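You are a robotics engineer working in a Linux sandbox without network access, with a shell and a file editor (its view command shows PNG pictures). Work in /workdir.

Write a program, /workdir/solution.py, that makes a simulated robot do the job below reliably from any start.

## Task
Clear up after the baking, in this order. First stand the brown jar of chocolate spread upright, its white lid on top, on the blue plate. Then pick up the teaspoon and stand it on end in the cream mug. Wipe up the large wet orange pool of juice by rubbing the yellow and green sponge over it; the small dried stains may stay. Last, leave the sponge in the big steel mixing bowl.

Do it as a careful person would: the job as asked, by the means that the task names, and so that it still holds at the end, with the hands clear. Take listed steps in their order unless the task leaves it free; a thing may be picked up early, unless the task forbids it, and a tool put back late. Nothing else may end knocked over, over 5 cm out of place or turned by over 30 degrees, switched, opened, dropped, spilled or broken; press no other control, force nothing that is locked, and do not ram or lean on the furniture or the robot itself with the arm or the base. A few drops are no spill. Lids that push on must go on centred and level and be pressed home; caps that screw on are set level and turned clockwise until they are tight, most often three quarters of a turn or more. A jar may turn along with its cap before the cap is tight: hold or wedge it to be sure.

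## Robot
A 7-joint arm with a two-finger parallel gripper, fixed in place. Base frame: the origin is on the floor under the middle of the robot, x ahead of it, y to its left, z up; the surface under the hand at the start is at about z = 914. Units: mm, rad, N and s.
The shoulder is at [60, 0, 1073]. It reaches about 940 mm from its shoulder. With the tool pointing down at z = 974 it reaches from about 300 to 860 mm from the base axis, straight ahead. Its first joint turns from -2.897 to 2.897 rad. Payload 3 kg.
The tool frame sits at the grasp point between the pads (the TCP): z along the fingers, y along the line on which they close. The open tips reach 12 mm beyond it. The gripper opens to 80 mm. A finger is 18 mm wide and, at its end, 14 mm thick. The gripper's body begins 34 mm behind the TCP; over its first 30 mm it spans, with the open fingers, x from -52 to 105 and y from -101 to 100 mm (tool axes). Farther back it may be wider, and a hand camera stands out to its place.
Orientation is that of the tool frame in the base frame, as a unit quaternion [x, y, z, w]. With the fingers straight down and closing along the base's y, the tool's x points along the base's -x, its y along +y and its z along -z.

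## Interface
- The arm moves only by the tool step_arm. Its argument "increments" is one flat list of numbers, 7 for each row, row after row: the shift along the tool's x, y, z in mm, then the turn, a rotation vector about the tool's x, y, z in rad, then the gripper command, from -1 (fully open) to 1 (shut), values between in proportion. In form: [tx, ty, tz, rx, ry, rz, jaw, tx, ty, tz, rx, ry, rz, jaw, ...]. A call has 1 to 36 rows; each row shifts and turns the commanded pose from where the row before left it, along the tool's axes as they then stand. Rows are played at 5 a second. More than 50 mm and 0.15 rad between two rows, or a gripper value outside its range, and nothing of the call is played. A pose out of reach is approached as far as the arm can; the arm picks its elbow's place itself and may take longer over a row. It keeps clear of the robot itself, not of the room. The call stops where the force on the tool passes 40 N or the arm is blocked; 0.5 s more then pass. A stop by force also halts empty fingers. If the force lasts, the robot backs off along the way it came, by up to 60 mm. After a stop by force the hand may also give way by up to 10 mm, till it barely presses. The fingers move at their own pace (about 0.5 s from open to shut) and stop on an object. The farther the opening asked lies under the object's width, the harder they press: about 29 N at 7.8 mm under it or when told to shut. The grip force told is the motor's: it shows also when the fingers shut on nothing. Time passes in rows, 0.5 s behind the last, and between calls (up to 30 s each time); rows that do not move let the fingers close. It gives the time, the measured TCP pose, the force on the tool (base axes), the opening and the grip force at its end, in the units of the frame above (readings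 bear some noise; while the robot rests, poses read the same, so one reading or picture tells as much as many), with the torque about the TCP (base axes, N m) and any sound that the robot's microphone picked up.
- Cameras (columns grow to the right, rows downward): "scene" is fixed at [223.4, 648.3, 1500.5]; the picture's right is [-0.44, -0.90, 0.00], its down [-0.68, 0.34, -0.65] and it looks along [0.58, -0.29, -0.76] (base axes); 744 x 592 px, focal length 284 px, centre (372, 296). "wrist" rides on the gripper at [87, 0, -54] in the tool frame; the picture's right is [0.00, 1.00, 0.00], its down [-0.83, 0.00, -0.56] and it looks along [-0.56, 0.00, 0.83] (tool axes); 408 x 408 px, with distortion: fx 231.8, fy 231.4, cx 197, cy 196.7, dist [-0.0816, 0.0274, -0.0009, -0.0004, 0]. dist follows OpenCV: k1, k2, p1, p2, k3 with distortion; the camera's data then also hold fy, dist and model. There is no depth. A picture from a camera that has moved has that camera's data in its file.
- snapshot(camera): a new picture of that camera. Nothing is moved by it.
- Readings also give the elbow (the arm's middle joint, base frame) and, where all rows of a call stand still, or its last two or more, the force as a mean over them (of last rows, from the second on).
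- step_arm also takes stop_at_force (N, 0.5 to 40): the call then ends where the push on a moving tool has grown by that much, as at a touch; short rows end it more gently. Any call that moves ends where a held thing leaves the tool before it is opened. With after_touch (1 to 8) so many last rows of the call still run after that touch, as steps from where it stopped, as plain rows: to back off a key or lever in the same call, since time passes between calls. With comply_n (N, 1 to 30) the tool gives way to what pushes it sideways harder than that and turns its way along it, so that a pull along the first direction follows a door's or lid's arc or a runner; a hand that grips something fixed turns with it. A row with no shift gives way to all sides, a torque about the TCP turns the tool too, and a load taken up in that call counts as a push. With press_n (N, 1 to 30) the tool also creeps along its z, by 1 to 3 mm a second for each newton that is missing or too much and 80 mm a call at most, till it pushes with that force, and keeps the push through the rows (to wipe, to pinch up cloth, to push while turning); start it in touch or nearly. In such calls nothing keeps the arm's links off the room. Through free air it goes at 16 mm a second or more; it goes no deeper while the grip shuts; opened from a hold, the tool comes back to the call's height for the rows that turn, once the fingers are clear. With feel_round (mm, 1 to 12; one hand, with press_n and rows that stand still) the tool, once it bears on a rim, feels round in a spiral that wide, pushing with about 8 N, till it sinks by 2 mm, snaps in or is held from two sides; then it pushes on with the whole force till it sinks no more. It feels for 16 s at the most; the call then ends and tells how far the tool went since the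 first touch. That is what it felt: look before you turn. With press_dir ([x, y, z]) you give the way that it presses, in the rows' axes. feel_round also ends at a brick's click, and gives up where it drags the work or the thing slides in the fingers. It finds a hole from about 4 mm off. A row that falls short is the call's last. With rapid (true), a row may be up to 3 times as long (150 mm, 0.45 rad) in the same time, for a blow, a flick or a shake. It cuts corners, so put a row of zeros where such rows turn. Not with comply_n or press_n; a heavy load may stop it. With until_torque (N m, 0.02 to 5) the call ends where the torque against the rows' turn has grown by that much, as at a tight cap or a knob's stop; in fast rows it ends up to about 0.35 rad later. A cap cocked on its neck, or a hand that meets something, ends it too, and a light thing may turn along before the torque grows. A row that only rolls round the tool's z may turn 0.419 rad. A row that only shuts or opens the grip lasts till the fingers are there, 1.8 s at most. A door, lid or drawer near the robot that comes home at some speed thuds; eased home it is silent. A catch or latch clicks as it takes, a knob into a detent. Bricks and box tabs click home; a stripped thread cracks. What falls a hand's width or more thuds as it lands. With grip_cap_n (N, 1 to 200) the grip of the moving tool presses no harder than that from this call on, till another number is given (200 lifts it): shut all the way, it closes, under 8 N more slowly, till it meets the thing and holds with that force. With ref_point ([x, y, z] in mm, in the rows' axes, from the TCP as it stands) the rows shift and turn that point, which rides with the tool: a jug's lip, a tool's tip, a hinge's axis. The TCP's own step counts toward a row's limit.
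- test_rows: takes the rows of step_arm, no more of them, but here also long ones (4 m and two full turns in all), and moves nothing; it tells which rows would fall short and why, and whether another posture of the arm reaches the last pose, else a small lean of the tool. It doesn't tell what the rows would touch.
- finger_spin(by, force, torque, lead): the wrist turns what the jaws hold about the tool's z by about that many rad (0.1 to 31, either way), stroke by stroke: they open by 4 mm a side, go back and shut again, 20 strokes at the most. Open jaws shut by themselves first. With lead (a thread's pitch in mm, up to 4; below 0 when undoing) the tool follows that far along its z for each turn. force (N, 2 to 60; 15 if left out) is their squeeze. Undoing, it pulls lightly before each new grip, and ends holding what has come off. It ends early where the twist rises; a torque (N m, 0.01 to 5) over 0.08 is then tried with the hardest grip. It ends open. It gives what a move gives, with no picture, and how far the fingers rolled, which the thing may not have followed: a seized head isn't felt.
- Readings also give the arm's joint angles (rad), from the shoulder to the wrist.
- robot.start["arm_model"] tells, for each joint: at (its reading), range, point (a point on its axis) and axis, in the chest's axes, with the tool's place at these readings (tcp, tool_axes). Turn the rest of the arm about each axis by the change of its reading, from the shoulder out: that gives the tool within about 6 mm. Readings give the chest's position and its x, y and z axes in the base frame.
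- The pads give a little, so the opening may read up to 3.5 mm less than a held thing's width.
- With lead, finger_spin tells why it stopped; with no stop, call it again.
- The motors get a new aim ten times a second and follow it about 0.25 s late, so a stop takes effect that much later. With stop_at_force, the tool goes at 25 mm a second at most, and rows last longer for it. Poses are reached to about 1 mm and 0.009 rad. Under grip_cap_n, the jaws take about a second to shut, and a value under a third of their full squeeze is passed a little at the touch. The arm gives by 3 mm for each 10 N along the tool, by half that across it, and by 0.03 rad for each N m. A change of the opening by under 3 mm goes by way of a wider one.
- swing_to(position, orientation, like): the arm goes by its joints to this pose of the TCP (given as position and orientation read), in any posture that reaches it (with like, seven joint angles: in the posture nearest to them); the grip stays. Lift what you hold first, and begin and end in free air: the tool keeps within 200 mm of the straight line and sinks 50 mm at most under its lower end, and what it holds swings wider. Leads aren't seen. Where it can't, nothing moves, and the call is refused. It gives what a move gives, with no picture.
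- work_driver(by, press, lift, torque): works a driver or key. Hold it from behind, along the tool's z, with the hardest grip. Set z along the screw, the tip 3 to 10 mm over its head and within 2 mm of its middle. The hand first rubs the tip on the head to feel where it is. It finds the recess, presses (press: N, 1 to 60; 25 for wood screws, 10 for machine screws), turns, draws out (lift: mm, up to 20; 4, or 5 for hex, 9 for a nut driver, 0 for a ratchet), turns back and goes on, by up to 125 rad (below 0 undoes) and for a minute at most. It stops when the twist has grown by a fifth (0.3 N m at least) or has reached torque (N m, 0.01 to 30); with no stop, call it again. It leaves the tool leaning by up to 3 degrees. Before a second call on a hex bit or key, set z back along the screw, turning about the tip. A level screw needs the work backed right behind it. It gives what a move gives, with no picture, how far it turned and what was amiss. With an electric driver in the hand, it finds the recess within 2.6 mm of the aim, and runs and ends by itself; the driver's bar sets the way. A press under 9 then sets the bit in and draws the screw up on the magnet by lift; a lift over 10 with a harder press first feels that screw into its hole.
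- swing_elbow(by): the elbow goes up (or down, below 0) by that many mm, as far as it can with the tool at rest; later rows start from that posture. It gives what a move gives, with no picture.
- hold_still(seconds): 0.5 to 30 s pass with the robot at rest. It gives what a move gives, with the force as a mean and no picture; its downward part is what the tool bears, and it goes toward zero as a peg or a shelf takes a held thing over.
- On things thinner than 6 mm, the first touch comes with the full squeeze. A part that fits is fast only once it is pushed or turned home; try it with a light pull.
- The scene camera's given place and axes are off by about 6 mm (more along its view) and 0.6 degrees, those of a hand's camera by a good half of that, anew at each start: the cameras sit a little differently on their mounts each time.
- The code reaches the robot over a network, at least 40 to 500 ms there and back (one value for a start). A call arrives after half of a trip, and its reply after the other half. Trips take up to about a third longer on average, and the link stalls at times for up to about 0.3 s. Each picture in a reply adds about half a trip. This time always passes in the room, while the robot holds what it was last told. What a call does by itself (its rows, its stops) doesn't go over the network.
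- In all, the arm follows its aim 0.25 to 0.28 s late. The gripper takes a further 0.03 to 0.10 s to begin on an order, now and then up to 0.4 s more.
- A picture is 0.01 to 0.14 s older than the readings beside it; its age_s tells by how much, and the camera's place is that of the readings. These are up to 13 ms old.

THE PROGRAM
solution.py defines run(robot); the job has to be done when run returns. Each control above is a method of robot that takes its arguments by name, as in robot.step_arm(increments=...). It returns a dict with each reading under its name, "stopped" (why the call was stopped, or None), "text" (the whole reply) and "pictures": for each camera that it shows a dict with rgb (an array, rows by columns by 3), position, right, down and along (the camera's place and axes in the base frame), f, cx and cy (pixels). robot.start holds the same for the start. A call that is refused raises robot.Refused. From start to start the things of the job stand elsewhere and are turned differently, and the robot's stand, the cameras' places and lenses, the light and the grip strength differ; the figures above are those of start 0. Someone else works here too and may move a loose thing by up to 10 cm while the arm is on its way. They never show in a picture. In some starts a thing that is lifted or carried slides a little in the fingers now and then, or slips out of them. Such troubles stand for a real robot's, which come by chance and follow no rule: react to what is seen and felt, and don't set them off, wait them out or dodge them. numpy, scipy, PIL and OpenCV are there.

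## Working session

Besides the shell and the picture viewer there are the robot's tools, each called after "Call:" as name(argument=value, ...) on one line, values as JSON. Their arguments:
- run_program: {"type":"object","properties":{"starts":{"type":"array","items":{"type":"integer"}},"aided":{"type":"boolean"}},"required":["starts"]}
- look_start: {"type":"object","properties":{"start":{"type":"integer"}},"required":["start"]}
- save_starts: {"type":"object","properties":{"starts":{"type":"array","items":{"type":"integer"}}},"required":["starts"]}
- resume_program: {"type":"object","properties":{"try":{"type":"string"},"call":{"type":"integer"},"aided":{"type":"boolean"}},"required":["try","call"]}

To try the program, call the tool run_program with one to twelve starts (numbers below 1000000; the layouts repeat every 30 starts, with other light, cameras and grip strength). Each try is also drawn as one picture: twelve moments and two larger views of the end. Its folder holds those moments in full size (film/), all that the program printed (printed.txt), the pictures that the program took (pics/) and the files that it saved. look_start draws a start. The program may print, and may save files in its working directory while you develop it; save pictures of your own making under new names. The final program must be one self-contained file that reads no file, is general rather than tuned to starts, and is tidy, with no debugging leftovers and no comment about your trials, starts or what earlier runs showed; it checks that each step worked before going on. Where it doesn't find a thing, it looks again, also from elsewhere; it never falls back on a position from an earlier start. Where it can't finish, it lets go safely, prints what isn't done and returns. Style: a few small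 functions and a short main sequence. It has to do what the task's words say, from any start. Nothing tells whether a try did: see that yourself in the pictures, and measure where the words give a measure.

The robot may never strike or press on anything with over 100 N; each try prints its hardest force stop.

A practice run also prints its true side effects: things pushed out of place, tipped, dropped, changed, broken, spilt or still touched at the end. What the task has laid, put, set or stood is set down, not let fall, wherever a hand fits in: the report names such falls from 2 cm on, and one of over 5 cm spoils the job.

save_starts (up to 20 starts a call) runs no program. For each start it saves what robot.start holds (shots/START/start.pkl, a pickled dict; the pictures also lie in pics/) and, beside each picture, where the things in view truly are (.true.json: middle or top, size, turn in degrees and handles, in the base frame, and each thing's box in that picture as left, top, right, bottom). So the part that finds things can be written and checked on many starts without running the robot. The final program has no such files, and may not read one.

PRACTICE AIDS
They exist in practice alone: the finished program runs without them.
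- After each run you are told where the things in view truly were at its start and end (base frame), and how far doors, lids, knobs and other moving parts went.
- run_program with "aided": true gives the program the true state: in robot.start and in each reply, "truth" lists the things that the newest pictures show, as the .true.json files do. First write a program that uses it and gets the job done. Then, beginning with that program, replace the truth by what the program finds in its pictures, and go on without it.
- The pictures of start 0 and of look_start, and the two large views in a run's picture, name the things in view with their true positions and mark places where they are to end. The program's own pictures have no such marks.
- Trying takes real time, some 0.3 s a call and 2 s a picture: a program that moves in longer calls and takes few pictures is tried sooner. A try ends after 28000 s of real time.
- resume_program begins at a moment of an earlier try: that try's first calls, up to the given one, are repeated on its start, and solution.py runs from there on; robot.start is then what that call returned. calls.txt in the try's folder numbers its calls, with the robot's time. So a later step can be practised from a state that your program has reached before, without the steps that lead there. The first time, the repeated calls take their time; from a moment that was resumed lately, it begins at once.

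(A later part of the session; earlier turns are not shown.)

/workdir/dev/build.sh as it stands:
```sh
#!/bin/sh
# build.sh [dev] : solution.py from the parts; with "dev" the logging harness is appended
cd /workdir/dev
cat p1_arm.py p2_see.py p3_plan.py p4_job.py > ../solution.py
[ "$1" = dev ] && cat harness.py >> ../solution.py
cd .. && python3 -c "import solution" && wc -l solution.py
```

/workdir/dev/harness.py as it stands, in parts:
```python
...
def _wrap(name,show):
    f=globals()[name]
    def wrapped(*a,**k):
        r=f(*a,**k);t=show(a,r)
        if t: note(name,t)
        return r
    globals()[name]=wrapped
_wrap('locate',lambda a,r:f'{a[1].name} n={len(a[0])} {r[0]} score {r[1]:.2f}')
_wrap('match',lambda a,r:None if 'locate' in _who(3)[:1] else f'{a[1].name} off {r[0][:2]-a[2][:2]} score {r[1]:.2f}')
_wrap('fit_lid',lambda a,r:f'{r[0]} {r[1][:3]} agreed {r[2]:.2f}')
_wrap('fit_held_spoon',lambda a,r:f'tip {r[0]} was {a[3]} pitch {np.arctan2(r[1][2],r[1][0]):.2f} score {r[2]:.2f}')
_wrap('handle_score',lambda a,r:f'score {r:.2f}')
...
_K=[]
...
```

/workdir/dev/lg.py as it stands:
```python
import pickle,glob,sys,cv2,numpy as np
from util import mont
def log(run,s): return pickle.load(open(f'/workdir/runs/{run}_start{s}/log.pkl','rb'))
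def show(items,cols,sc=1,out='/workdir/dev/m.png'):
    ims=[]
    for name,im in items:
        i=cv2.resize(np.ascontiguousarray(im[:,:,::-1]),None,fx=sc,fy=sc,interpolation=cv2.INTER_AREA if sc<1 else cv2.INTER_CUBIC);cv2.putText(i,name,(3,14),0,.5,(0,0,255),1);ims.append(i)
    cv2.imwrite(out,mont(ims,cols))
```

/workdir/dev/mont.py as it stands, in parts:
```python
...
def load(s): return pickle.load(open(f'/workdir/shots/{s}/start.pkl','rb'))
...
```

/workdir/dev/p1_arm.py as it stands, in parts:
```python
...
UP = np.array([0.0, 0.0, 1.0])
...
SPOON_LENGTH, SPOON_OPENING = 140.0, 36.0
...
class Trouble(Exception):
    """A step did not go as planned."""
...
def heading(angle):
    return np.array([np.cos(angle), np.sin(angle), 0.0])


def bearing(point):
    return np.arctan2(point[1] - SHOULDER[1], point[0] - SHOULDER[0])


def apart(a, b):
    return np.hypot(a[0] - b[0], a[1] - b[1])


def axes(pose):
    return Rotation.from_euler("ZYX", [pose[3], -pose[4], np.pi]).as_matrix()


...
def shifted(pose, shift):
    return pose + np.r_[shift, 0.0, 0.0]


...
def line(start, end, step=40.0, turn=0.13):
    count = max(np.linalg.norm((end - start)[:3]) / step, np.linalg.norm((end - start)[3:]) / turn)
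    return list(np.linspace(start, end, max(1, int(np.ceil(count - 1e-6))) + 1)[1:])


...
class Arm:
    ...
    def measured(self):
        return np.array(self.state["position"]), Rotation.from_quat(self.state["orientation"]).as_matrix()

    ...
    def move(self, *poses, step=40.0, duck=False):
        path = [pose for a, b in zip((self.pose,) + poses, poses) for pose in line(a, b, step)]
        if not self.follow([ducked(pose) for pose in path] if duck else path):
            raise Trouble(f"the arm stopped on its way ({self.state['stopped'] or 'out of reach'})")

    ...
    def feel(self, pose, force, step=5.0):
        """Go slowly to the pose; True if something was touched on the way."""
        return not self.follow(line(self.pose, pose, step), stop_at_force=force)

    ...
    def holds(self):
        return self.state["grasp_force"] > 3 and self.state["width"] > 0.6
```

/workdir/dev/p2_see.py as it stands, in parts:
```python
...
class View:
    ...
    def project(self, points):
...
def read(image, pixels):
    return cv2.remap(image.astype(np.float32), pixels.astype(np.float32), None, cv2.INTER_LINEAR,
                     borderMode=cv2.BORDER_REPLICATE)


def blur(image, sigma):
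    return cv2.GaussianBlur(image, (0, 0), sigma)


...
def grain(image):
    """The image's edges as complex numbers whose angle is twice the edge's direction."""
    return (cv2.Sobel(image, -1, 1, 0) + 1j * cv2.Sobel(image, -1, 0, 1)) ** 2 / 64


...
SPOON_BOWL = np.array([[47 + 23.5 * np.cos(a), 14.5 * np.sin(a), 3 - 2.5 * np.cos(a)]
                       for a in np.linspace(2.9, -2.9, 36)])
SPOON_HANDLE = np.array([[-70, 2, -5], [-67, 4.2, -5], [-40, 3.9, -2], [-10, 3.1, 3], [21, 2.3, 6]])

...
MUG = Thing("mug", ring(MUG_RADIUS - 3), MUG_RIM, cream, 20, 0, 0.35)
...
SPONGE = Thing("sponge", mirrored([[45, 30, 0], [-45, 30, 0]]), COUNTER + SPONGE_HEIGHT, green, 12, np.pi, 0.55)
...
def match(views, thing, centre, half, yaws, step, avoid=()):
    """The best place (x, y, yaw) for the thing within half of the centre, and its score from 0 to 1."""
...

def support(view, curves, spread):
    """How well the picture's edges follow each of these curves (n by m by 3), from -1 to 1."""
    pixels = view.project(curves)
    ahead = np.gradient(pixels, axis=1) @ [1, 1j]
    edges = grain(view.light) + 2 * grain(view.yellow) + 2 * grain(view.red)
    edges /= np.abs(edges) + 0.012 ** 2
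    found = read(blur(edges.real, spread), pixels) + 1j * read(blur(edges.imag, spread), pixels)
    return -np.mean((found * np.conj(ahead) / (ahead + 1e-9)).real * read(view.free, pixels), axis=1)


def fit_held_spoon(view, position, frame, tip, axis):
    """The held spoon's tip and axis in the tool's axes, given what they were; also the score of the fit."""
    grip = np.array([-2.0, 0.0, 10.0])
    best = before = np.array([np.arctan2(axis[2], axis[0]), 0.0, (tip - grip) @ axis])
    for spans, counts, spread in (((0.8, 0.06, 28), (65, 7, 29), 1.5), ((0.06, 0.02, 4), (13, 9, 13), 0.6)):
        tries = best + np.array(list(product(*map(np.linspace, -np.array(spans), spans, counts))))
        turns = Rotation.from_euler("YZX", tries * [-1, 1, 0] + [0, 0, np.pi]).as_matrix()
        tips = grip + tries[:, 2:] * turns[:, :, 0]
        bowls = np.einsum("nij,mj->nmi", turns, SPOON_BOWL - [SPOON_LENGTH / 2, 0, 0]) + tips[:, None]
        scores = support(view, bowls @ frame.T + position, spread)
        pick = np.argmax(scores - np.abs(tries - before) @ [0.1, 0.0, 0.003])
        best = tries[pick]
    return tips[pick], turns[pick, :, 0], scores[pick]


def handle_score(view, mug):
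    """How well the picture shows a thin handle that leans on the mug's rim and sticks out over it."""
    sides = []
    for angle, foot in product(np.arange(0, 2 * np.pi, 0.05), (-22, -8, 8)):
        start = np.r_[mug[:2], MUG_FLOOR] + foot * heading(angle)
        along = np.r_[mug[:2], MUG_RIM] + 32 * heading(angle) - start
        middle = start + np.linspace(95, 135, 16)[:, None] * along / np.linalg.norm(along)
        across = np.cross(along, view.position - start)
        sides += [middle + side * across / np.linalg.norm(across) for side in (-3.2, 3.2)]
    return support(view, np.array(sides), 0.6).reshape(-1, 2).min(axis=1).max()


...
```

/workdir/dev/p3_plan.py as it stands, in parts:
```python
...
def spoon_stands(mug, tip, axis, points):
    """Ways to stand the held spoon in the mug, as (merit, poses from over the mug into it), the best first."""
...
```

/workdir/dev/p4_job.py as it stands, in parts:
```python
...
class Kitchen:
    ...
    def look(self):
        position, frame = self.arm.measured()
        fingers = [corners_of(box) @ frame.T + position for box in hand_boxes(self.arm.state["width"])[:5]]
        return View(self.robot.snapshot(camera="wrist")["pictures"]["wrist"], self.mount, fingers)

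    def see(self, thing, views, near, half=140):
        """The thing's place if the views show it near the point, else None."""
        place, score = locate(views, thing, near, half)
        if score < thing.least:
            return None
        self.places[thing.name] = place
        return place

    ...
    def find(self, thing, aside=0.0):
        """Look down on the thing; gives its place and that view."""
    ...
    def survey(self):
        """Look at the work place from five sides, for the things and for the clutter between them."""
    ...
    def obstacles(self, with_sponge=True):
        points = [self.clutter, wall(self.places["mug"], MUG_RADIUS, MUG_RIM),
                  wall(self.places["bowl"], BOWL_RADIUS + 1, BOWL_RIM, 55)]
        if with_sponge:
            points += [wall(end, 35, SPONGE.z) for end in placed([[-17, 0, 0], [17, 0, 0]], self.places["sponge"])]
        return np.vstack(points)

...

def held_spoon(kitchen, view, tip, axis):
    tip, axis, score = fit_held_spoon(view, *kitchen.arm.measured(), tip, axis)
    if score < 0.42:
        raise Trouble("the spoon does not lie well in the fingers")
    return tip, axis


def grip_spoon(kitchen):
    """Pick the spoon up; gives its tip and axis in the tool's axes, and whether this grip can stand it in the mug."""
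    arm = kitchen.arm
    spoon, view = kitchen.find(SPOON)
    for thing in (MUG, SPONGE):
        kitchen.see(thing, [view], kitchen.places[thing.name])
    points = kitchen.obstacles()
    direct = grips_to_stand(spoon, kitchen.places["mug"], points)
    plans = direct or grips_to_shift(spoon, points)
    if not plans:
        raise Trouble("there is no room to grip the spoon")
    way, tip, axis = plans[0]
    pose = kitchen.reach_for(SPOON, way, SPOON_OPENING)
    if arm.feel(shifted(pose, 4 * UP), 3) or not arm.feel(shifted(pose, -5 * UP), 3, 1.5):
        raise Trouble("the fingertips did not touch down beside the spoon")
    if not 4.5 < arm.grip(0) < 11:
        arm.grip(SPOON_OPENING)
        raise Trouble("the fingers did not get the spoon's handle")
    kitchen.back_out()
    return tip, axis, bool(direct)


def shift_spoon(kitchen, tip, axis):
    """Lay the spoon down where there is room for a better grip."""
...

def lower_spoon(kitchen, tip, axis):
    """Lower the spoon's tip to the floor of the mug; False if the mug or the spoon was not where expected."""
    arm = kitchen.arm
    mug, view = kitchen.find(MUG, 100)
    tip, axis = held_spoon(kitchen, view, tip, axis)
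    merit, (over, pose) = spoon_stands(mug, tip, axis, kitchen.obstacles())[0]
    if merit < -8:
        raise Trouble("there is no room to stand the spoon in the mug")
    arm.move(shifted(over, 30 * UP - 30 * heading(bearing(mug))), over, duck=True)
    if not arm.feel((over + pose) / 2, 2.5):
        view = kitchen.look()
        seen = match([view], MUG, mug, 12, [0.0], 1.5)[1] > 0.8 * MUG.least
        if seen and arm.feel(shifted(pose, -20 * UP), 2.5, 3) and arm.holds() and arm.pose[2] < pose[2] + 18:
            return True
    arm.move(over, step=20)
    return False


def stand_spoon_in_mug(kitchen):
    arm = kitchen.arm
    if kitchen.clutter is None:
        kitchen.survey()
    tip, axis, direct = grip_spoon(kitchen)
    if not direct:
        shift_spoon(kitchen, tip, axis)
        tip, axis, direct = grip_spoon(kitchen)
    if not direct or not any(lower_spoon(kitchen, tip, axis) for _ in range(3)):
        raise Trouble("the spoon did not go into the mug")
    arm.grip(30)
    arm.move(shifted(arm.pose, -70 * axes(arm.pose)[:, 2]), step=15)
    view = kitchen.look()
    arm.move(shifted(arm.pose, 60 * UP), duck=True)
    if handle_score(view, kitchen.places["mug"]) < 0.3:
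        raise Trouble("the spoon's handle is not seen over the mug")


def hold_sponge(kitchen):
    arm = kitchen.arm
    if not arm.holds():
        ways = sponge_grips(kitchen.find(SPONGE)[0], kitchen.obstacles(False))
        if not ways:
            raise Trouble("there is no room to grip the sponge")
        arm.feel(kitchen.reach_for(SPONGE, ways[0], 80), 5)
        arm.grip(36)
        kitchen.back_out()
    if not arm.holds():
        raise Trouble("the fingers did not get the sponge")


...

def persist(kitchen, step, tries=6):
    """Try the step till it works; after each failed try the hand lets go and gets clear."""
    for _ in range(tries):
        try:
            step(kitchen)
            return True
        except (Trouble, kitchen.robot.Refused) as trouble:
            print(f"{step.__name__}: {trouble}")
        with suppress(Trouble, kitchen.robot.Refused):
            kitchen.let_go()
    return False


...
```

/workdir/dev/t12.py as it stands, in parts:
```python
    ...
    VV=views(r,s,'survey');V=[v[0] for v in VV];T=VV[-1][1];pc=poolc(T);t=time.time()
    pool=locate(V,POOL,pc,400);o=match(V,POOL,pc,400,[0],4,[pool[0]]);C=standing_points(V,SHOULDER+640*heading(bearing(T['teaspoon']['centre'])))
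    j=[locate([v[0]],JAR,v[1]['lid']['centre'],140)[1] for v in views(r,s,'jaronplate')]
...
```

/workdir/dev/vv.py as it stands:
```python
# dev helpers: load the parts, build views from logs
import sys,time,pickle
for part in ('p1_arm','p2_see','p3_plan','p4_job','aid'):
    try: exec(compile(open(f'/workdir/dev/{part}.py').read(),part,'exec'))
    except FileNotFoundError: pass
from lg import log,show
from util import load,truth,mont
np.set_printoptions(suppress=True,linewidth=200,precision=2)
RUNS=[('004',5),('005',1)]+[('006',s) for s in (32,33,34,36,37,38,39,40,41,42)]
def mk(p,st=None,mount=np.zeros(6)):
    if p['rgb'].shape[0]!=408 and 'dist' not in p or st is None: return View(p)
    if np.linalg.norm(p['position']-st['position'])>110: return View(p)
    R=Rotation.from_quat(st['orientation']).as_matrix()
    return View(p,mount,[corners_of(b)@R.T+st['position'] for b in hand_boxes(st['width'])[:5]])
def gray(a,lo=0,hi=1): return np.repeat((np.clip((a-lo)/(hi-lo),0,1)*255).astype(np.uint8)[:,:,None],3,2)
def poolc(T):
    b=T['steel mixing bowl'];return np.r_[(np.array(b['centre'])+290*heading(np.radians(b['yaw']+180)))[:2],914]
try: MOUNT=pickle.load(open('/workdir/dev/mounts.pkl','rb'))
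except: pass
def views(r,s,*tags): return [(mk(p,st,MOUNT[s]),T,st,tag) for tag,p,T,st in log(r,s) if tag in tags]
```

```bash
cd /workdir; cat > dev/spy.sh <<'E'
#!/bin/sh
# spy.sh run from to : compact log
sed 's/ q \[[^]]*\]//; s/ stand_[a-z_]*$//; s/ F \[[^]]*\]//; s/; the commanded pose is now the measured one//' /workdir/runs/$1/spy.txt | grep -v ' snapshot ' | awk -v a=${2:-0} -v b=${3:-9999} '{ if ($1+0>0) n=$1+0; if (n>=a && n<=b) print }' | cut -c1-170
E
chmod +x dev/spy.sh; dev/spy.sh 008_start101 103
cat > dev/pv.py <<'E'
# pv.py run calls cols scale -> m.png of the logged pictures whose call numbers are given (a-b or a,b,c)
import sys,pickle,cv2
from lg import show
def pics(run):
    L=pickle.load(open(f'/workdir/runs/{run}/log.pkl','rb'))
    return [(t,{**p,'rgb':cv2.imdecode(p['rgb'],1)},T,s) for t,p,T,s in L['pics']],L
if __name__=='__main__':
    P,_=pics(sys.argv[1]);sel=set()
    for part in sys.argv[2].split(','):
        a,*b=part.split('-');sel|=set(range(int(a),int((b or [a])[0])+1))
    show([(t[:26],p['rgb'] if p['rgb'].shape[0]==408 else cv2.resize(p['rgb'][:,76:668],(408,408))) for t,p,T,s in P if int(t.split()[0]) in sel],int(sys.argv[3]),float(sys.argv[4]))
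E
```

```text
103 step_ 154.8 [229, 396, 1224] w 5.5 19.8 @ move travel shift_spoon
104 swing 157.6 [292, 362, 1224] w 5.4 20.3 @ swing travel shift_spoon
105 step_ 160.8 [393, 517, 958] w 5.4 19.3 @ move travel shift_spoon
106 step_ 162.4 [392, 517, 936] w 5.4 20.0 @ feel shift_spoon
107 step_ 164.3 [392, 517, 929] w 5.4 20.0 TOUCH @ feel shift_spoon
108 step_ 165.6 [392, 517, 929] w 36.5 0.0 @ grip shift_spoon
109 step_ 166.6 [391, 516, 1008] w 36.5 0.0 @ move shift_spoon
110 step_ 169.4 [293, 362, 1224] w 36.5 0.1 @ move travel find grip_spoon
111 swing 172.3 [292, 362, 1224] w 36.5 0.0 @ swing travel find grip_spoon
112 step_ 174.2 [393, 516, 1213] w 36.5 0.0 @ move travel find grip_spoon
   # locate spoon n=1 [393.41 513.13   5.7 ] score 0.73
   # locate mug n=1 [660.74 563.37   0.  ] score 0.66
   # locate sponge n=1 [426.5  396.     2.56] score 0.21
   # grips_to_stand 5 [358.35 536.26 929.56   5.7    0.4 ]
114 step_ 176.6 [393, 517, 1215] w 36.5 0.1 @ grip reach_for grip_spoon
115 step_ 178.5 [293, 363, 1224] w 36.5 0.0 @ move travel reach_for grip_spoon
116 swing 181.3 [269, 376, 1224] w 36.5 0.1 @ swing travel reach_for grip_spoon
117 step_ 183.9 [360, 537, 1040] w 36.5 0.0 @ move travel reach_for grip_spoon
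   # locate spoon n=1 [393.41 513.13   5.7 ] score 0.70
119 step_ 186.2 [359, 536, 1009] w 36.5 0.2 @ feel reach_for grip_spoon
120 step_ 188.0 [358, 536, 980] w 36.5 0.1 @ feel reach_for grip_spoon
121 step_ 189.6 [359, 536, 954] w 36.5 0.0 @ feel reach_for grip_spoon
   # match spoon off [1.5 0. ] score 0.49
123 step_ 191.4 [358, 536, 934] w 36.5 0.0 @ feel grip_spoon
124 step_ 193.1 [359, 537, 929] w 36.7 0.1 TOUCH @ feel grip_spoon
125 step_ 194.3 [358, 537, 932] w 2.0 19.9 @ grip grip_spoon
126 step_ 195.5 [358, 537, 929] w 35.5 0.1 @ grip grip_spoon
   # TROUBLE the fingers did not get the spoon's handle
127 step_ 196.7 [358, 537, 929] w 35.5 0.0 @ grip let_go
128 step_ 198.8 [358, 536, 1037] w 35.5 0.1 @ move back_out let_go
129 step_ 201.4 [268, 377, 1222] w 35.5 0.1 @ move travel find grip_spoon
130 swing 204.2 [294, 361, 1224] w 35.5 0.1 @ swing travel find grip_spoon
131 step_ 206.0 [393, 514, 1214] w 35.5 0.0 @ move travel find grip_spoon
   # locate spoon n=1 [400.91 530.63   5.97] score 0.78
   # locate mug n=1 [660.74 561.87   0.  ] score 0.65
   # locate sponge n=1 [426.   395.5    2.57] score 0.25
   # grips_to_stand 1 [368.56 541.11 929.56   5.97   0.4 ]
133 step_ 208.1 [394, 513, 1214] w 35.5 0.2 @ grip reach_for grip_spoon
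134 step_ 209.9 [294, 360, 1224] w 35.5 0.1 @ move travel reach_for grip_spoon
135 swing 213.1 [273, 374, 1224] w 35.5 0.1 @ swing travel reach_for grip_spoon
136 step_ 215.7 [368, 542, 1039] w 35.5 0.0 @ move travel reach_for grip_spoon
   # locate spoon n=1 [401.91 532.13   5.93] score 0.71
138 step_ 218.1 [369, 543, 1011] w 35.5 0.0 @ feel reach_for grip_spoon
139 step_ 220.0 [370, 542, 979] w 35.5 0.0 @ feel reach_for grip_spoon
140 step_ 221.6 [370, 543, 955] w 35.5 0.1 @ feel reach_for grip_spoon
   # match spoon off [ 1.5 -3. ] score 0.42
142 step_ 223.4 [369, 542, 933] w 35.5 0.1 @ feel grip_spoon
143 step_ 225.0 [369, 543, 929] w 35.5 0.0 TOUCH @ feel grip_spoon
144 step_ 226.2 [370, 542, 929] w 6.9 20.0 @ grip grip_spoon
145 step_ 228.3 [369, 542, 1025] w 0.0 15.7 stopped in row 7: the held thing left the tool @ move back_out grip_spoon
   # TROUBLE the arm stopped on its way (stopped in row 7: the held thing left the tool)
146 step_ 229.7 [369, 543, 1025] w 30.2 0.0 @ grip let_go
147 step_ 230.6 [369, 543, 1040] w 30.2 0.0 @ move back_out let_go
148 step_ 233.3 [272, 373, 1224] w 30.2 0.0 @ move travel find grip_spoon
149 swing 236.5 [292, 362, 1224] w 30.2 0.1 @ swing travel find grip_spoon
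150 step_ 238.6 [402, 531, 1213] w 30.2 0.0 @ move travel find grip_spoon
   # locate spoon n=1 [396.91 529.63   5.97] score 0.72
   # locate mug n=1 [660.74 563.37   0.  ] score 0.68
   # locate sponge n=1 [425. 394.   0.] score 0.00
   # grips_to_stand 1 [364.56 540.11 929.56   5.97   0.4 ]
152 step_ 240.7 [401, 530, 1214] w 36.0 0.1 @ grip reach_for grip_spoon
153 step_ 242.8 [293, 360, 1224] w 36.0 0.1 @ move travel reach_for grip_spoon
154 swing 246.0 [272, 374, 1224] w 36.0 0.0 @ swing travel reach_for grip_spoon
155 step_ 248.6 [363, 540, 1040] w 36.0 0.0 @ move travel reach_for grip_spoon
   # locate spoon n=1 [396.91 529.63   5.97] score 0.68
157 step_ 250.9 [365, 540, 1010] w 36.0 0.1 @ feel reach_for grip_spoon
158 step_ 252.7 [365, 540, 980] w 36.0 0.0 @ feel reach_for grip_spoon
159 step_ 254.3 [365, 539, 954] w 36.0 0.1 @ feel reach_for grip_spoon
   # match spoon off [0. 3.] score 0.48
161 step_ 256.1 [365, 541, 934] w 36.0 0.0 @ feel grip_spoon
162 step_ 257.8 [364, 540, 929] w 36.1 0.1 TOUCH @ feel grip_spoon
163 step_ 259.1 [364, 540, 929] w 6.8 20.0 @ grip grip_spoon
164 step_ 261.1 [365, 539, 1039] w 6.5 19.4 @ move back_out grip_spoon
165 step_ 263.7 [271, 375, 1223] w 1.8 20.0 @ move travel find lower_spoon
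166 swing 266.9 [326, 338, 1224] w 1.8 20.3 @ swing travel find lower_spoon
167 step_ 269.1 [474, 523, 1213] w 1.8 20.9 @ move travel find lower_spoon
   # locate mug n=1 [660.74 561.87   0.  ] score 0.69
   # fit_held_spoon tip [90.66 -2.53 50.82] was [92.46  0.   48.38] pitch 0.41 score 0.37
   # TROUBLE the spoon does not lie well in the fingers
169 step_ 271.6 [325, 339, 1224] w 1.8 19.5 @ move travel let_go
170 swing 274.8 [271, 375, 1224] w 1.8 20.9 @ swing travel let_go
171 step_ 277.4 [364, 541, 1039] w 1.8 20.3 @ move travel let_go
172 step_ 279.2 [365, 540, 1010] w 1.8 19.8 @ feel let_go
173 step_ 281.0 [365, 540, 980] w 1.8 20.4 @ feel let_go
174 step_ 282.7 [365, 540, 955] w 1.8 19.6 @ feel let_go
175 step_ 284.5 [364, 540, 934] w 1.8 20.0 TOUCH @ feel let_go
176 step_ 286.0 [365, 540, 934] w 35.7 0.0 @ grip let_go
177 step_ 287.8 [365, 540, 1040] w 35.7 0.1 @ move back_out let_go
178 step_ 290.4 [271, 374, 1223] w 35.7 0.0 @ move travel find grip_spoon
179 swing 293.6 [291, 363, 1224] w 35.7 0.1 @ swing travel find grip_spoon
180 step_ 295.6 [397, 530, 1214] w 35.7 0.1 @ move travel find grip_spoon
   # locate spoon n=1 [400.41 548.63   6.23] score 0.79
   # locate mug n=1 [660.74 563.37   0.  ] score 0.69
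   # locate sponge n=1 [425. 394.   0.] score 0.00
   # grips_to_stand 0 
   # grips_to_shift 64 [372.45 550.12 927.     6.23   0.  ]
182 step_ 297.9 [397, 529, 1214] w 35.7 0.0 @ grip reach_for grip_spoon
183 step_ 300.0 [290, 363, 1225] w 35.7 0.0 @ move travel reach_for grip_spoon
184 swing 303.5 [273, 374, 1224] w 35.7 0.0 @ swing travel reach_for grip_spoon
185 step_ 306.3 [373, 550, 1036] w 35.7 0.1 @ move travel reach_for grip_spoon
   # locate spoon n=1 [398.91 548.63   6.23] score 0.67
187 step_ 308.8 [371, 550, 1008] w 35.7 0.2 @ feel reach_for grip_spoon
188 step_ 310.6 [371, 550, 977] w 35.7 0.1 @ feel reach_for grip_spoon
189 step_ 312.2 [371, 551, 952] w 35.7 0.1 @ feel reach_for grip_spoon
   # match spoon off [-7.5  0. ] score 0.35
191 step_ 314.1 [371, 550, 931] w 35.7 0.1 @ feel grip_spoon
192 step_ 315.8 [371, 550, 926] w 35.7 0.1 TOUCH @ feel grip_spoon
193 step_ 317.0 [371, 550, 926] w 6.9 19.8 @ grip grip_spoon
194 step_ 319.4 [371, 550, 1039] w 0.0 13.5 stopped in row 7: the held thing left the tool @ move back_out grip_spoon
   # TROUBLE the arm stopped on its way (stopped in row 7: the held thing left the tool)
195 step_ 320.6 [372, 550, 1039] w 29.7 0.1 @ grip let_go
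196 step_ 321.4 [372, 550, 1038] w 29.7 0.1 @ move back_out let_go
```

```bash
cd /workdir/dev; python3 pv.py 008_start101 61,68,83,98,122,141,160,168,190 3 1.0
```

```text
(no output)
```

View /workdir/dev/m.png

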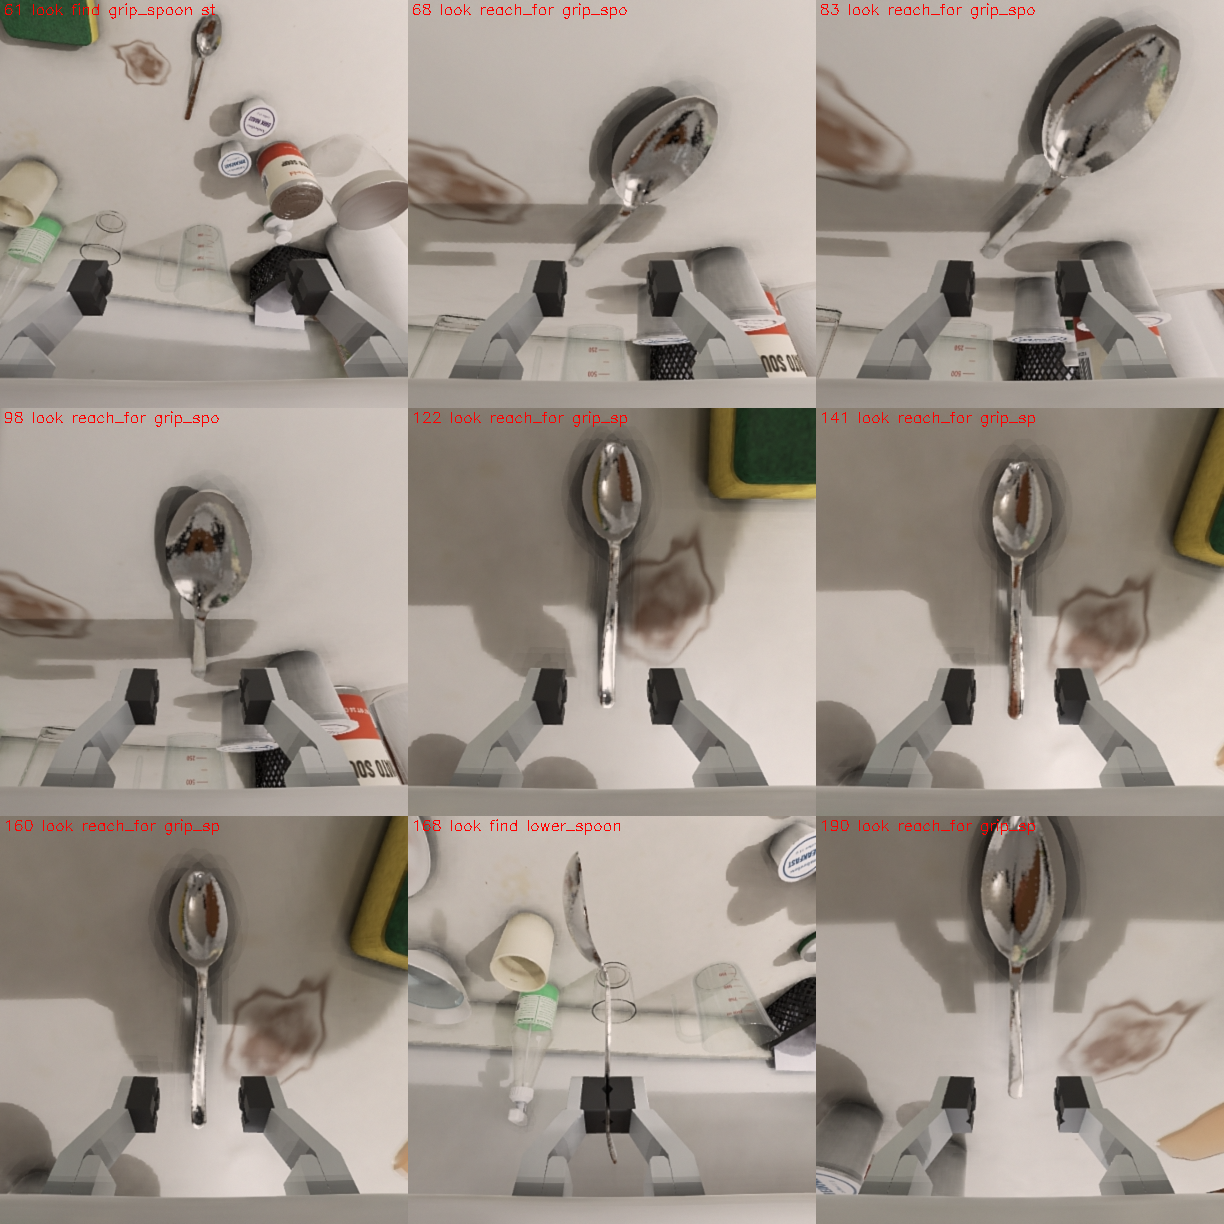

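```bash
cd /workdir/dev; python3 - <<'E'
p='p2_see.py';s=open(p).read()
a=s.index('def support(');b=s.index('def handle_score(')
s=s[:a]+'''def support(views, curves, spread):
    """How well the edges that the views share follow each curve (n by m by 3) in the last one, from -1 to 1."""
    pixels = views[-1].project(curves)
    ahead = np.gradient(pixels, axis=1) @ [1, 1j]
    edges = np.array([grain(view.light) + 2 * grain(view.yellow) + 2 * grain(view.red) for view in views])
    edges = np.mean(edges / (np.abs(edges) + 0.012 ** 2), axis=0)
    found = read(blur(edges.real, spread), pixels) + 1j * read(blur(edges.imag, spread), pixels)
    return -np.mean((found * np.conj(ahead) / (ahead + 1e-9)).real * read(views[-1].free, pixels), axis=1)


def fit_held_spoon(views, position, frame, tip, axis, side):
    """The held spoon's tip and axis in the tool's axes, given what they were, and the score of the fit.

    With side 0 the fingers hold the handle's edges; with 1 or -1 it has rolled over and lies flat between them.
    """
    grip = np.array([-2.0, 0.0, 10.0])
    outline = (SPOON_PROFILE if side else SPOON_BOWL) - [SPOON_LENGTH / 2, 0, 0]
    outline = outline * [1, side or 1, 1]
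    best = before = np.array([np.arctan2(axis[2], axis[0]), 0.12 * side, (tip - grip) @ axis])
    for spans, counts, spread in (((0.8, 0.06, 28), (65, 7, 29), 1.5), ((0.06, 0.02, 4), (13, 9, 13), 0.6)):
        tries = best + np.array(list(product(*map(np.linspace, -np.array(spans), spans, counts))))
        turns = Rotation.from_euler("YZX", tries * [-1, 1, 0] + [0, 0, np.pi - side * np.pi / 2]).as_matrix()
        tips = grip + tries[:, 2:] * turns[:, :, 0]
        curves = np.einsum("nij,mj->nmi", turns, outline) + tips[:, None]
        scores = support(views, curves @ frame.T + position, spread)
        pick = np.argmax(scores - np.abs(tries - before) @ [0.1, 0.0, 0.003])
        best = tries[pick]
    global DEBUG; DEBUG=curves[pick] @ frame.T + position,best
    return tips[pick], turns[pick, :, 0], scores[pick]


'''+s[b:]
s=s.replace("return support(view, np.array(sides)","return support([view], np.array(sides)")
s=s.replace("SPOON_HANDLE = np","SPOON_KEEL = np.array([[x, 0, np.interp(x, [10, 22, 28, 38, 48, 58, 66, 70], [4, 3.5, -1, -6, -7.5, -6.5, -3, 0])]\n                       for x in np.linspace(69, 12, 22)])\nSPOON_PROFILE = np.r_[SPOON_BOWL[:18], SPOON_KEEL]\nSPOON_HANDLE = np")
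open(p,'w').write(s)
E
cat > t14.py <<'E'
from vv import *
import vv
from pv import pics
P,L=pics('008_start101')
out=[]
def one(p,st,mount,tip,axis,name):
    v=mk(p,st,mount);R=Rotation.from_quat(st['orientation']).as_matrix()
    res=[]
    for side in(1,-1):
        r=fit_held_spoon([v],np.array(st['position']),R,tip,axis,side);res.append((r[2],side,r,vv.DEBUG))
        print(name,side,r,vv.DEBUG[1])
    r=max(res,key=lambda x:x[0]);im=cv2.resize(p['rgb'][:,120:280],None,fx=3,fy=3,interpolation=cv2.INTER_CUBIC)
    for q in v.project(r[3][0]): cv2.circle(im,(int((q[0]-120+.5)*3),int((q[1]+.5)*3)),1,(255,0,0),-1)
    out.append((name,im[:800]))
for t,p,T,st in P:
    if t.startswith('168'): one(p,st,L['mount'],np.array([92.46,0,48.38]),np.array([np.cos(.4),0,np.sin(.4)]),'101')
for r,s in RUNS:
    for tag,p,T,st in log(r,s):
        if st and 0.8<st['width']<4 and p['rgb'].shape[0]==408 and len(out)<3: one(p,st,MOUNT[s],np.array([88,0,65.]),np.array([np.cos(.55),0,np.sin(.55)]),f'{s}{tag}')
show(out,3,1)
E
python3 t14.py
```

```text
101 1 (array([77.82,  9.65, 45.65]), array([0.91, 0.11, 0.41]), np.float64(0.1592826435482051)) [ 0.42  0.11 87.95]
101 -1 (array([ 84.92, -14.41,  63.89]), array([ 0.84, -0.14,  0.52]), np.float64(0.6488648410686221)) [  0.56  -0.14 103.28]
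1spoonheld 1 (array([16.96, 14.47, 87.21]), array([0.23, 0.18, 0.96]), np.float64(0.6133673441424297)) [ 1.33  0.18 80.81]
1spoonheld -1 (array([ 86.48, -14.63,  64.25]), array([ 0.84, -0.14,  0.52]), np.float64(0.010637936922110949)) [  0.55  -0.14 104.81]
```

View /workdir/dev/m.png

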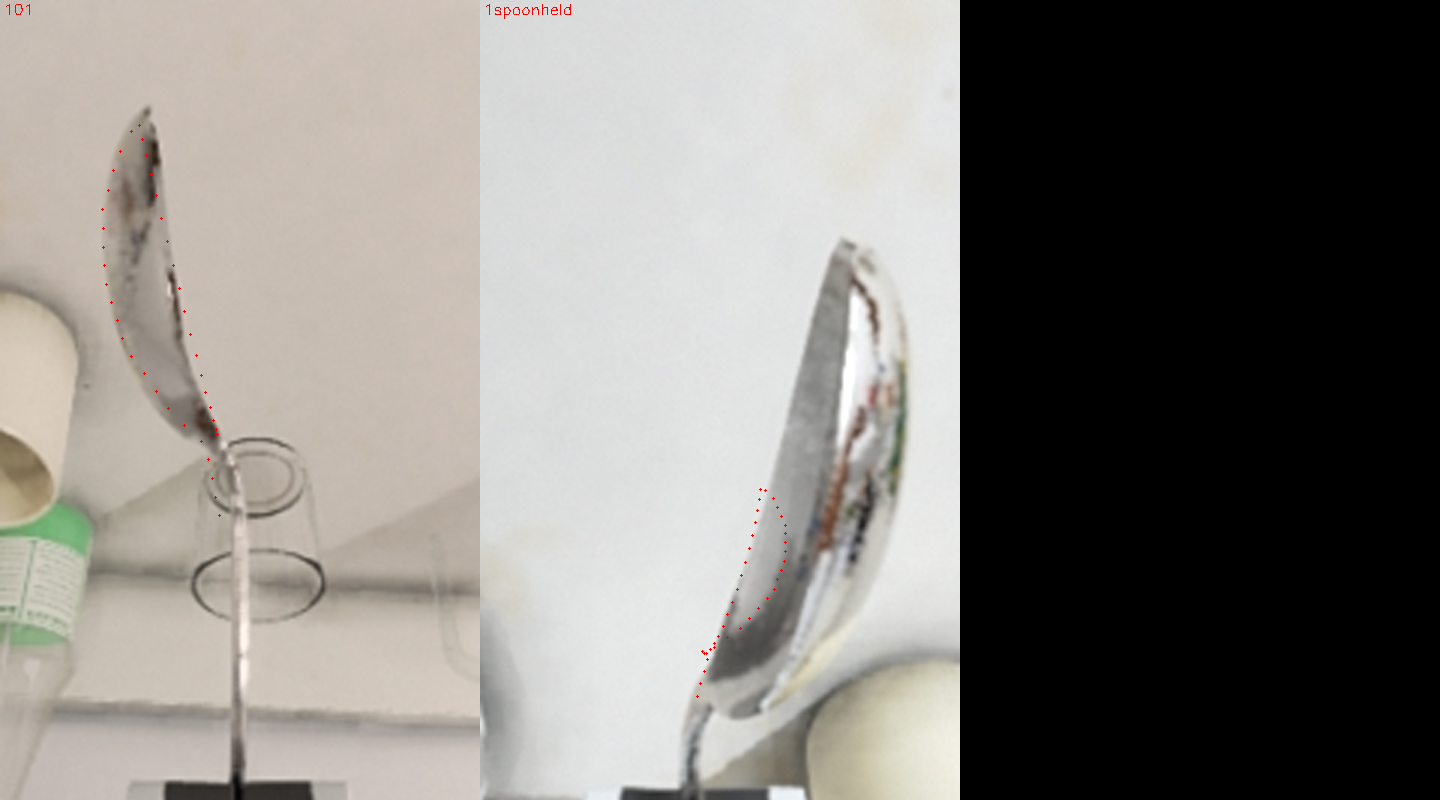

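```bash
cd /workdir/dev; cat > t15.py <<'E'
from vv import *
from pv import pics
P,L=pics('008_start101')
for tag,p,T,st in log('005',1):
    if tag=='spoonheld': print(T['teaspoon'],st['position'],st['orientation'],st['width'])
t,p,T,st=[x for x in P if x[0].startswith('168')][0]
v=mk(p,st,L['mount']);R=Rotation.from_quat(st['orientation']).as_matrix()
out=[]
for pitch in(0.4,0.48,0.56):
    ax=np.array([np.cos(pitch),0,np.sin(pitch)]);s=np.arange(-45,125,1/8.);y=np.arange(-25,10,1/8.)
    G=np.array([-2,0,10.])+s[None,:,None]*ax+y[:,None,None]*np.array([0,1.,0])
    im=cv2.remap(p['rgb'],v.project(G@R.T+st['position']).astype(np.float32),None,cv2.INTER_CUBIC)
    for k in range(-40,125,10): cv2.line(im,((k+45)*8,0),((k+45)*8,12),(255,0,0));cv2.putText(im,str(k),((k+45)*8-8,26),0,.4,(255,0,0))
    for k in range(-20,10,5): im[(k+25)*8,::6]=(0,0,255)
    out.append(im)
cv2.imwrite('m.png',np.vstack(out)[:,:,::-1])
E
python3 t15.py
```

```text
{'name': 'teaspoon', 'centre': [514.0, 404.0, 1035.0], 'size': [140.0, 29.0, 14.0], 'yaw': -152.0, 'tilt': 88, 'foot_top_z': [1015.0, 1055.0], 'handles': [[531.0, 413.0, 1033.0]]} [524.5, 408.7, 1037.1] [-0.324, 0.946, -0.003, 0.001] 2.4
{'name': 'teaspoon', 'centre': [411.0, 395.0, 1007.0], 'size': [140.0, 29.0, 14.0], 'yaw': -54.0, 'tilt': 31, 'foot_top_z': [964.0, 1050.0], 'handles': [[401.0, 409.0, 1017.0]]} [387.1, 427.1, 1041.1] [0.873, -0.445, 0.178, 0.089] 7.7
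```

View /workdir/dev/m.png

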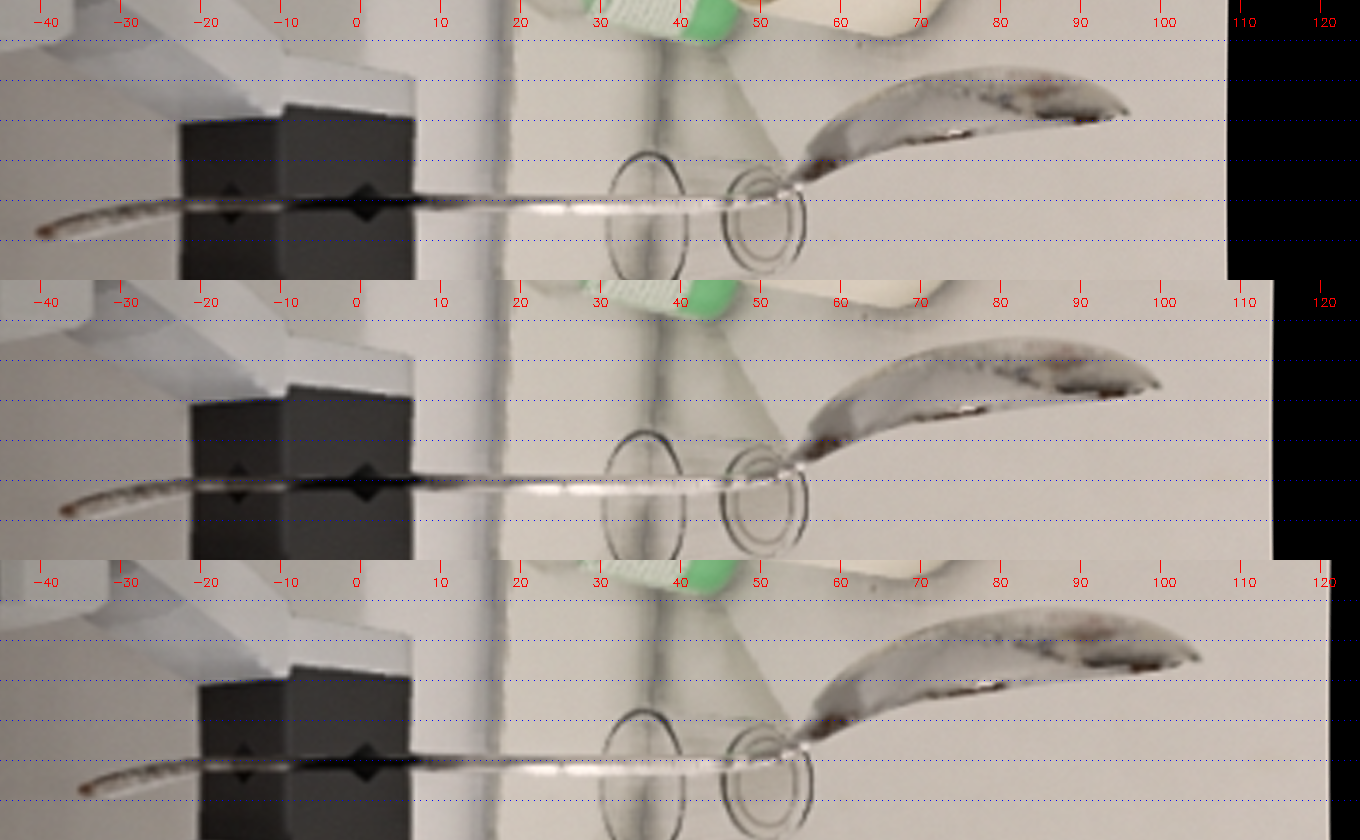

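```bash
cd /workdir/dev; python3 - <<'E'
p='p2_see.py';s=open(p).read()
a=s.index('SPOON_KEEL =');b=s.index('SPOON_HANDLE = np')
s=s[:a]+'''SPOON_SIDE = np.array([[x, 0, -depth] for x, depth in (
    (-6, -1.7), (0, -1.7), (6, -1.6), (11, -1.3), (15, -0.7), (19, 0.6), (23, 2.8), (27, 5), (31, 6.5), (36, 7.7),
    (42, 8.8), (48, 9.7), (54, 10.5), (60, 11.1), (65, 11.6), (68, 12), (70, 12.9), (68.5, 14.2), (67, 15.3),
    (65, 16.4), (62, 17.6), (58, 18.6), (53, 19), (47, 18.4), (41, 17.2), (36, 15.7), (32, 14), (29, 12.3),
    (26.5, 10.4), (24.5, 8.3), (23, 6.2), (21, 4.2), (18.5, 2.6), (15, 1.4), (11, 0.9), (6, 0.6), (0, 0.5))])
'''+s[b:]
s=s.replace('''    outline = (SPOON_PROFILE if side else SPOON_BOWL) - [SPOON_LENGTH / 2, 0, 0]
    outline = outline * [1, side or 1, 1]
''','''    outline = (SPOON_SIDE if side else SPOON_BOWL) - [SPOON_LENGTH / 2, 0, 0]
''').replace("0.12 * side, (tip","0.0, (tip").replace("    return tips[pick], turns[pick, :, 0], scores[pick]","    return tips[pick] + [0, 12.0 * side, 0], turns[pick, :, 0], scores[pick]")
open(p,'w').write(s)
E
sed -i 's/np.array(\[88,0,65.\]),np.array(\[np.cos(.55),0,np.sin(.55)\])/np.array([78,0,10.]),np.array([1,0,0.])/' t14.py; python3 t14.py
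```

```text
101 1 (array([82.54, 15.29, 50.84]), array([0.9 , 0.03, 0.43]), np.float64(0.1853764366407675)) [ 0.45  0.04 93.95]
101 -1 (array([ 87.22, -10.98,  59.32]), array([0.88, 0.01, 0.48]), np.float64(0.7227852923290851)) [  0.51   0.01 101.95]
1spoonheld 1 (array([77.18, 14.4 , 21.16]), array([0.99, 0.03, 0.14]), np.float64(0.5740615572460792)) [ 0.14  0.03 80.  ]
1spoonheld -1 (array([ 66.62, -15.72, -35.95]), array([ 0.83, -0.04, -0.56]), np.float64(0.21821849719543923)) [-0.59 -0.04 82.67]
```

View /workdir/dev/m.png

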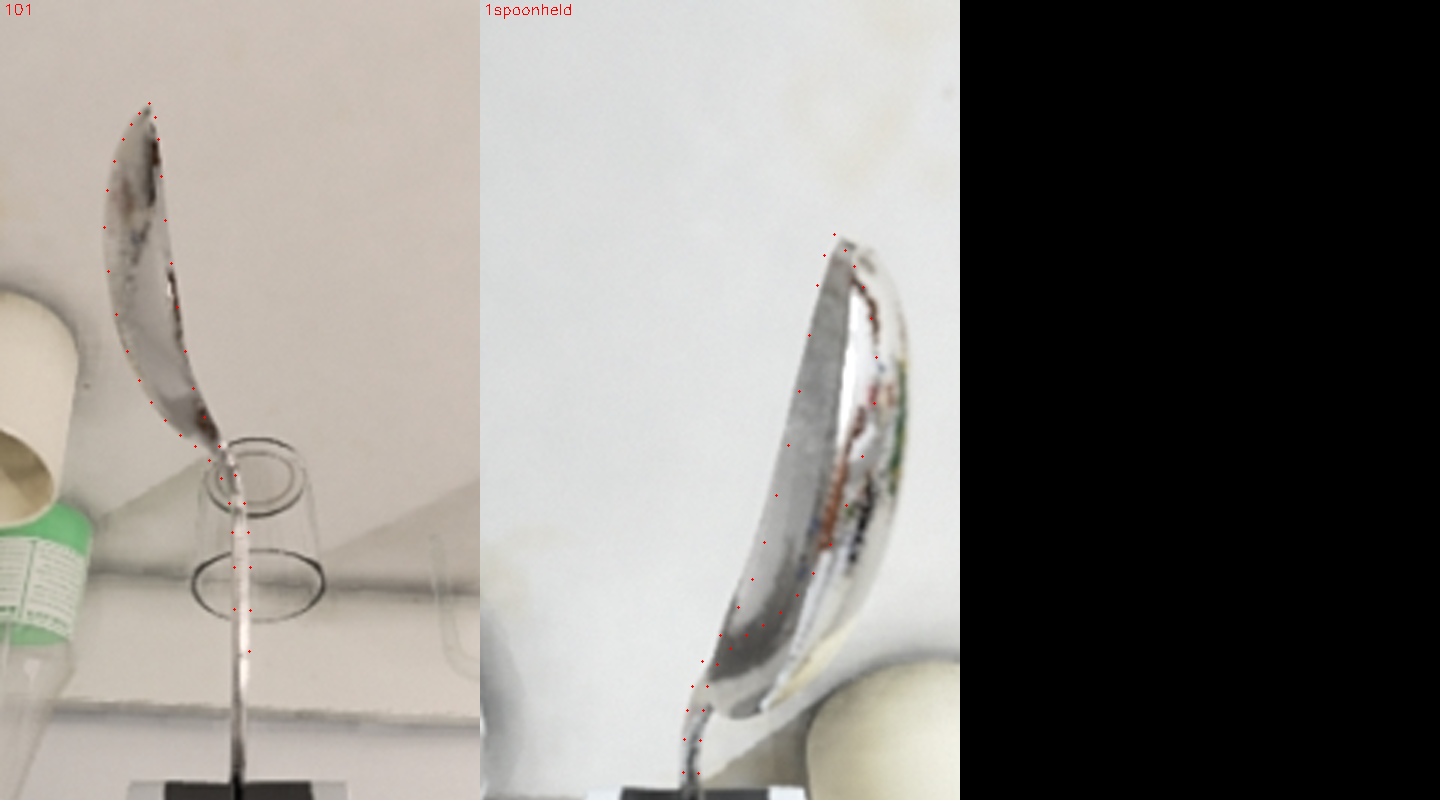

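```bash
cd /workdir/dev; python3 - <<'E'
p='p2_see.py';s=open(p).read()
s=s.replace("    global DEBUG; DEBUG=curves[pick] @ frame.T + position,best\n","")
open(p,'w').write(s)
p='p4_job.py';s=open(p).read()
a=s.index('def held_spoon(');b=s.index('def grip_spoon(')
s=s[:a]+'''def held_spoon(arm, views, tip, axis):
    """The spoon's tip and axis in the tool's axes, as the views show them."""
    sides = (0,) if arm.state["width"] > 4.2 else (1, -1)
    tip, axis, score = max((fit_held_spoon(views, *arm.measured(), tip, axis, side) for side in sides),
                           key=lambda fit: fit[2])
    if score < 0.38:
        raise Trouble("the spoon does not lie well in the fingers")
    return tip, axis


'''+s[b:]
s=s.replace('''    for thing in (MUG, SPONGE):
        kitchen.see(thing, [view], kitchen.places[thing.name])
''','''    kitchen.see(SPONGE, [view], kitchen.places["sponge"])
''').replace("if not 4.5 < arm.grip(0) < 11:","if not 1 < arm.grip(0) < 11:")
a=s.index('def lower_spoon(');b=s.index('def hold_sponge(')
s=s[:a]+'''def lower_spoon(kitchen, tip, axis):
    """Lower the spoon's tip to the floor of the mug; False if the mug or the spoon was not where expected."""
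    arm = kitchen.arm
    mug, view = kitchen.find(MUG, 100)
    tip, axis = held_spoon(arm, [view], tip, axis)
    for _ in range(3):
        merit, (over, pose) = spoon_stands(mug, tip, axis, kitchen.obstacles())[0]
        if merit < -8:
            raise Trouble("there is no room to stand the spoon in the mug")
        arm.move(shifted(over, 30 * UP - 30 * heading(bearing(mug))), duck=True)
        views = [kitchen.look()]
        arm.move(over, duck=True)
        planned, (tip, axis) = tip, held_spoon(arm, views + [kitchen.look()], tip, axis)
        if np.linalg.norm(tip - planned) < 8:
            break
    if not arm.feel((over + pose) / 2, 2.5):
        seen = match([kitchen.look()], MUG, mug, 12, [0.0], 1.5)[1] > 0.28
        if seen and arm.feel(shifted(pose, -20 * UP), 2.5, 3) and arm.holds() and arm.pose[2] < pose[2] + 18:
            return True
    arm.move(over, step=20)
    return False


def stand_spoon_in_mug(kitchen):
    arm = kitchen.arm
    if kitchen.clutter is None:
        kitchen.survey()
    kitchen.find(MUG)
    tip, axis, direct = grip_spoon(kitchen)
    if not direct:
        shift_spoon(kitchen, tip, axis)
        tip, axis, direct = grip_spoon(kitchen)
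    if not direct or not any(lower_spoon(kitchen, tip, axis) for _ in range(3)):
        raise Trouble("the spoon did not go into the mug")
    arm.grip(30)
    arm.move(shifted(arm.pose, -70 * axes(arm.pose)[:, 2]), step=15)
    view = kitchen.look()
    arm.move(shifted(arm.pose, 60 * UP), duck=True)
    kitchen.find(MUG), kitchen.find(MUG, 100)
    if handle_score(view, kitchen.places["mug"]) < 0.2:
        raise Trouble("the spoon's handle is not seen over the mug")


'''+s[b:]
s=s.replace("def persist(kitchen, step, tries=6)","def persist(kitchen, step, tries=10)")
open(p,'w').write(s)
p='harness.py';s=open(p).read()
s=s.replace("""f'tip {r[0]} was {a[3]} pitch {np.arctan2(r[1][2],r[1][0]):.2f} score {r[2]:.2f}')""","""f'side {a[5]} tip {r[0]} was {a[3]} true {_tip(a[1],a[2])} score {r[2]:.2f}')
def _tip(p,R):
    t=_K[-1].robot.T.get('teaspoon')
    if t: c=np.array(t['centre']);d=c-t['handles'][0];return R.T@(c+70*d/np.linalg.norm(d)-p)""")
s=s.replace("""_wrap('locate',lambda a,r:f'{a[1].name} n={len(a[0])} {r[0]} score {r[1]:.2f}')""","""def _err(n,p):
    t=_K[-1].robot.T.get({'jar':'lid','bowl':'steel mixing bowl','plate':'side plate','spoon':'teaspoon'}.get(n,n))
    if not t: return ''
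    c=np.array(t['centre'])
    if n=='mug': d=(np.array(t['handles'][0])-c)*[1,1,0];c=c-19*d/np.linalg.norm(d)
    return f'err {apart(c,p):.0f}'
_wrap('locate',lambda a,r:f'{a[1].name} n={len(a[0])} {r[0]} score {r[1]:.2f} {_err(a[1].name,r[0])}')""")
open(p,'w').write(s)
E
./build.sh dev
```

```text
1065 solution.py
```

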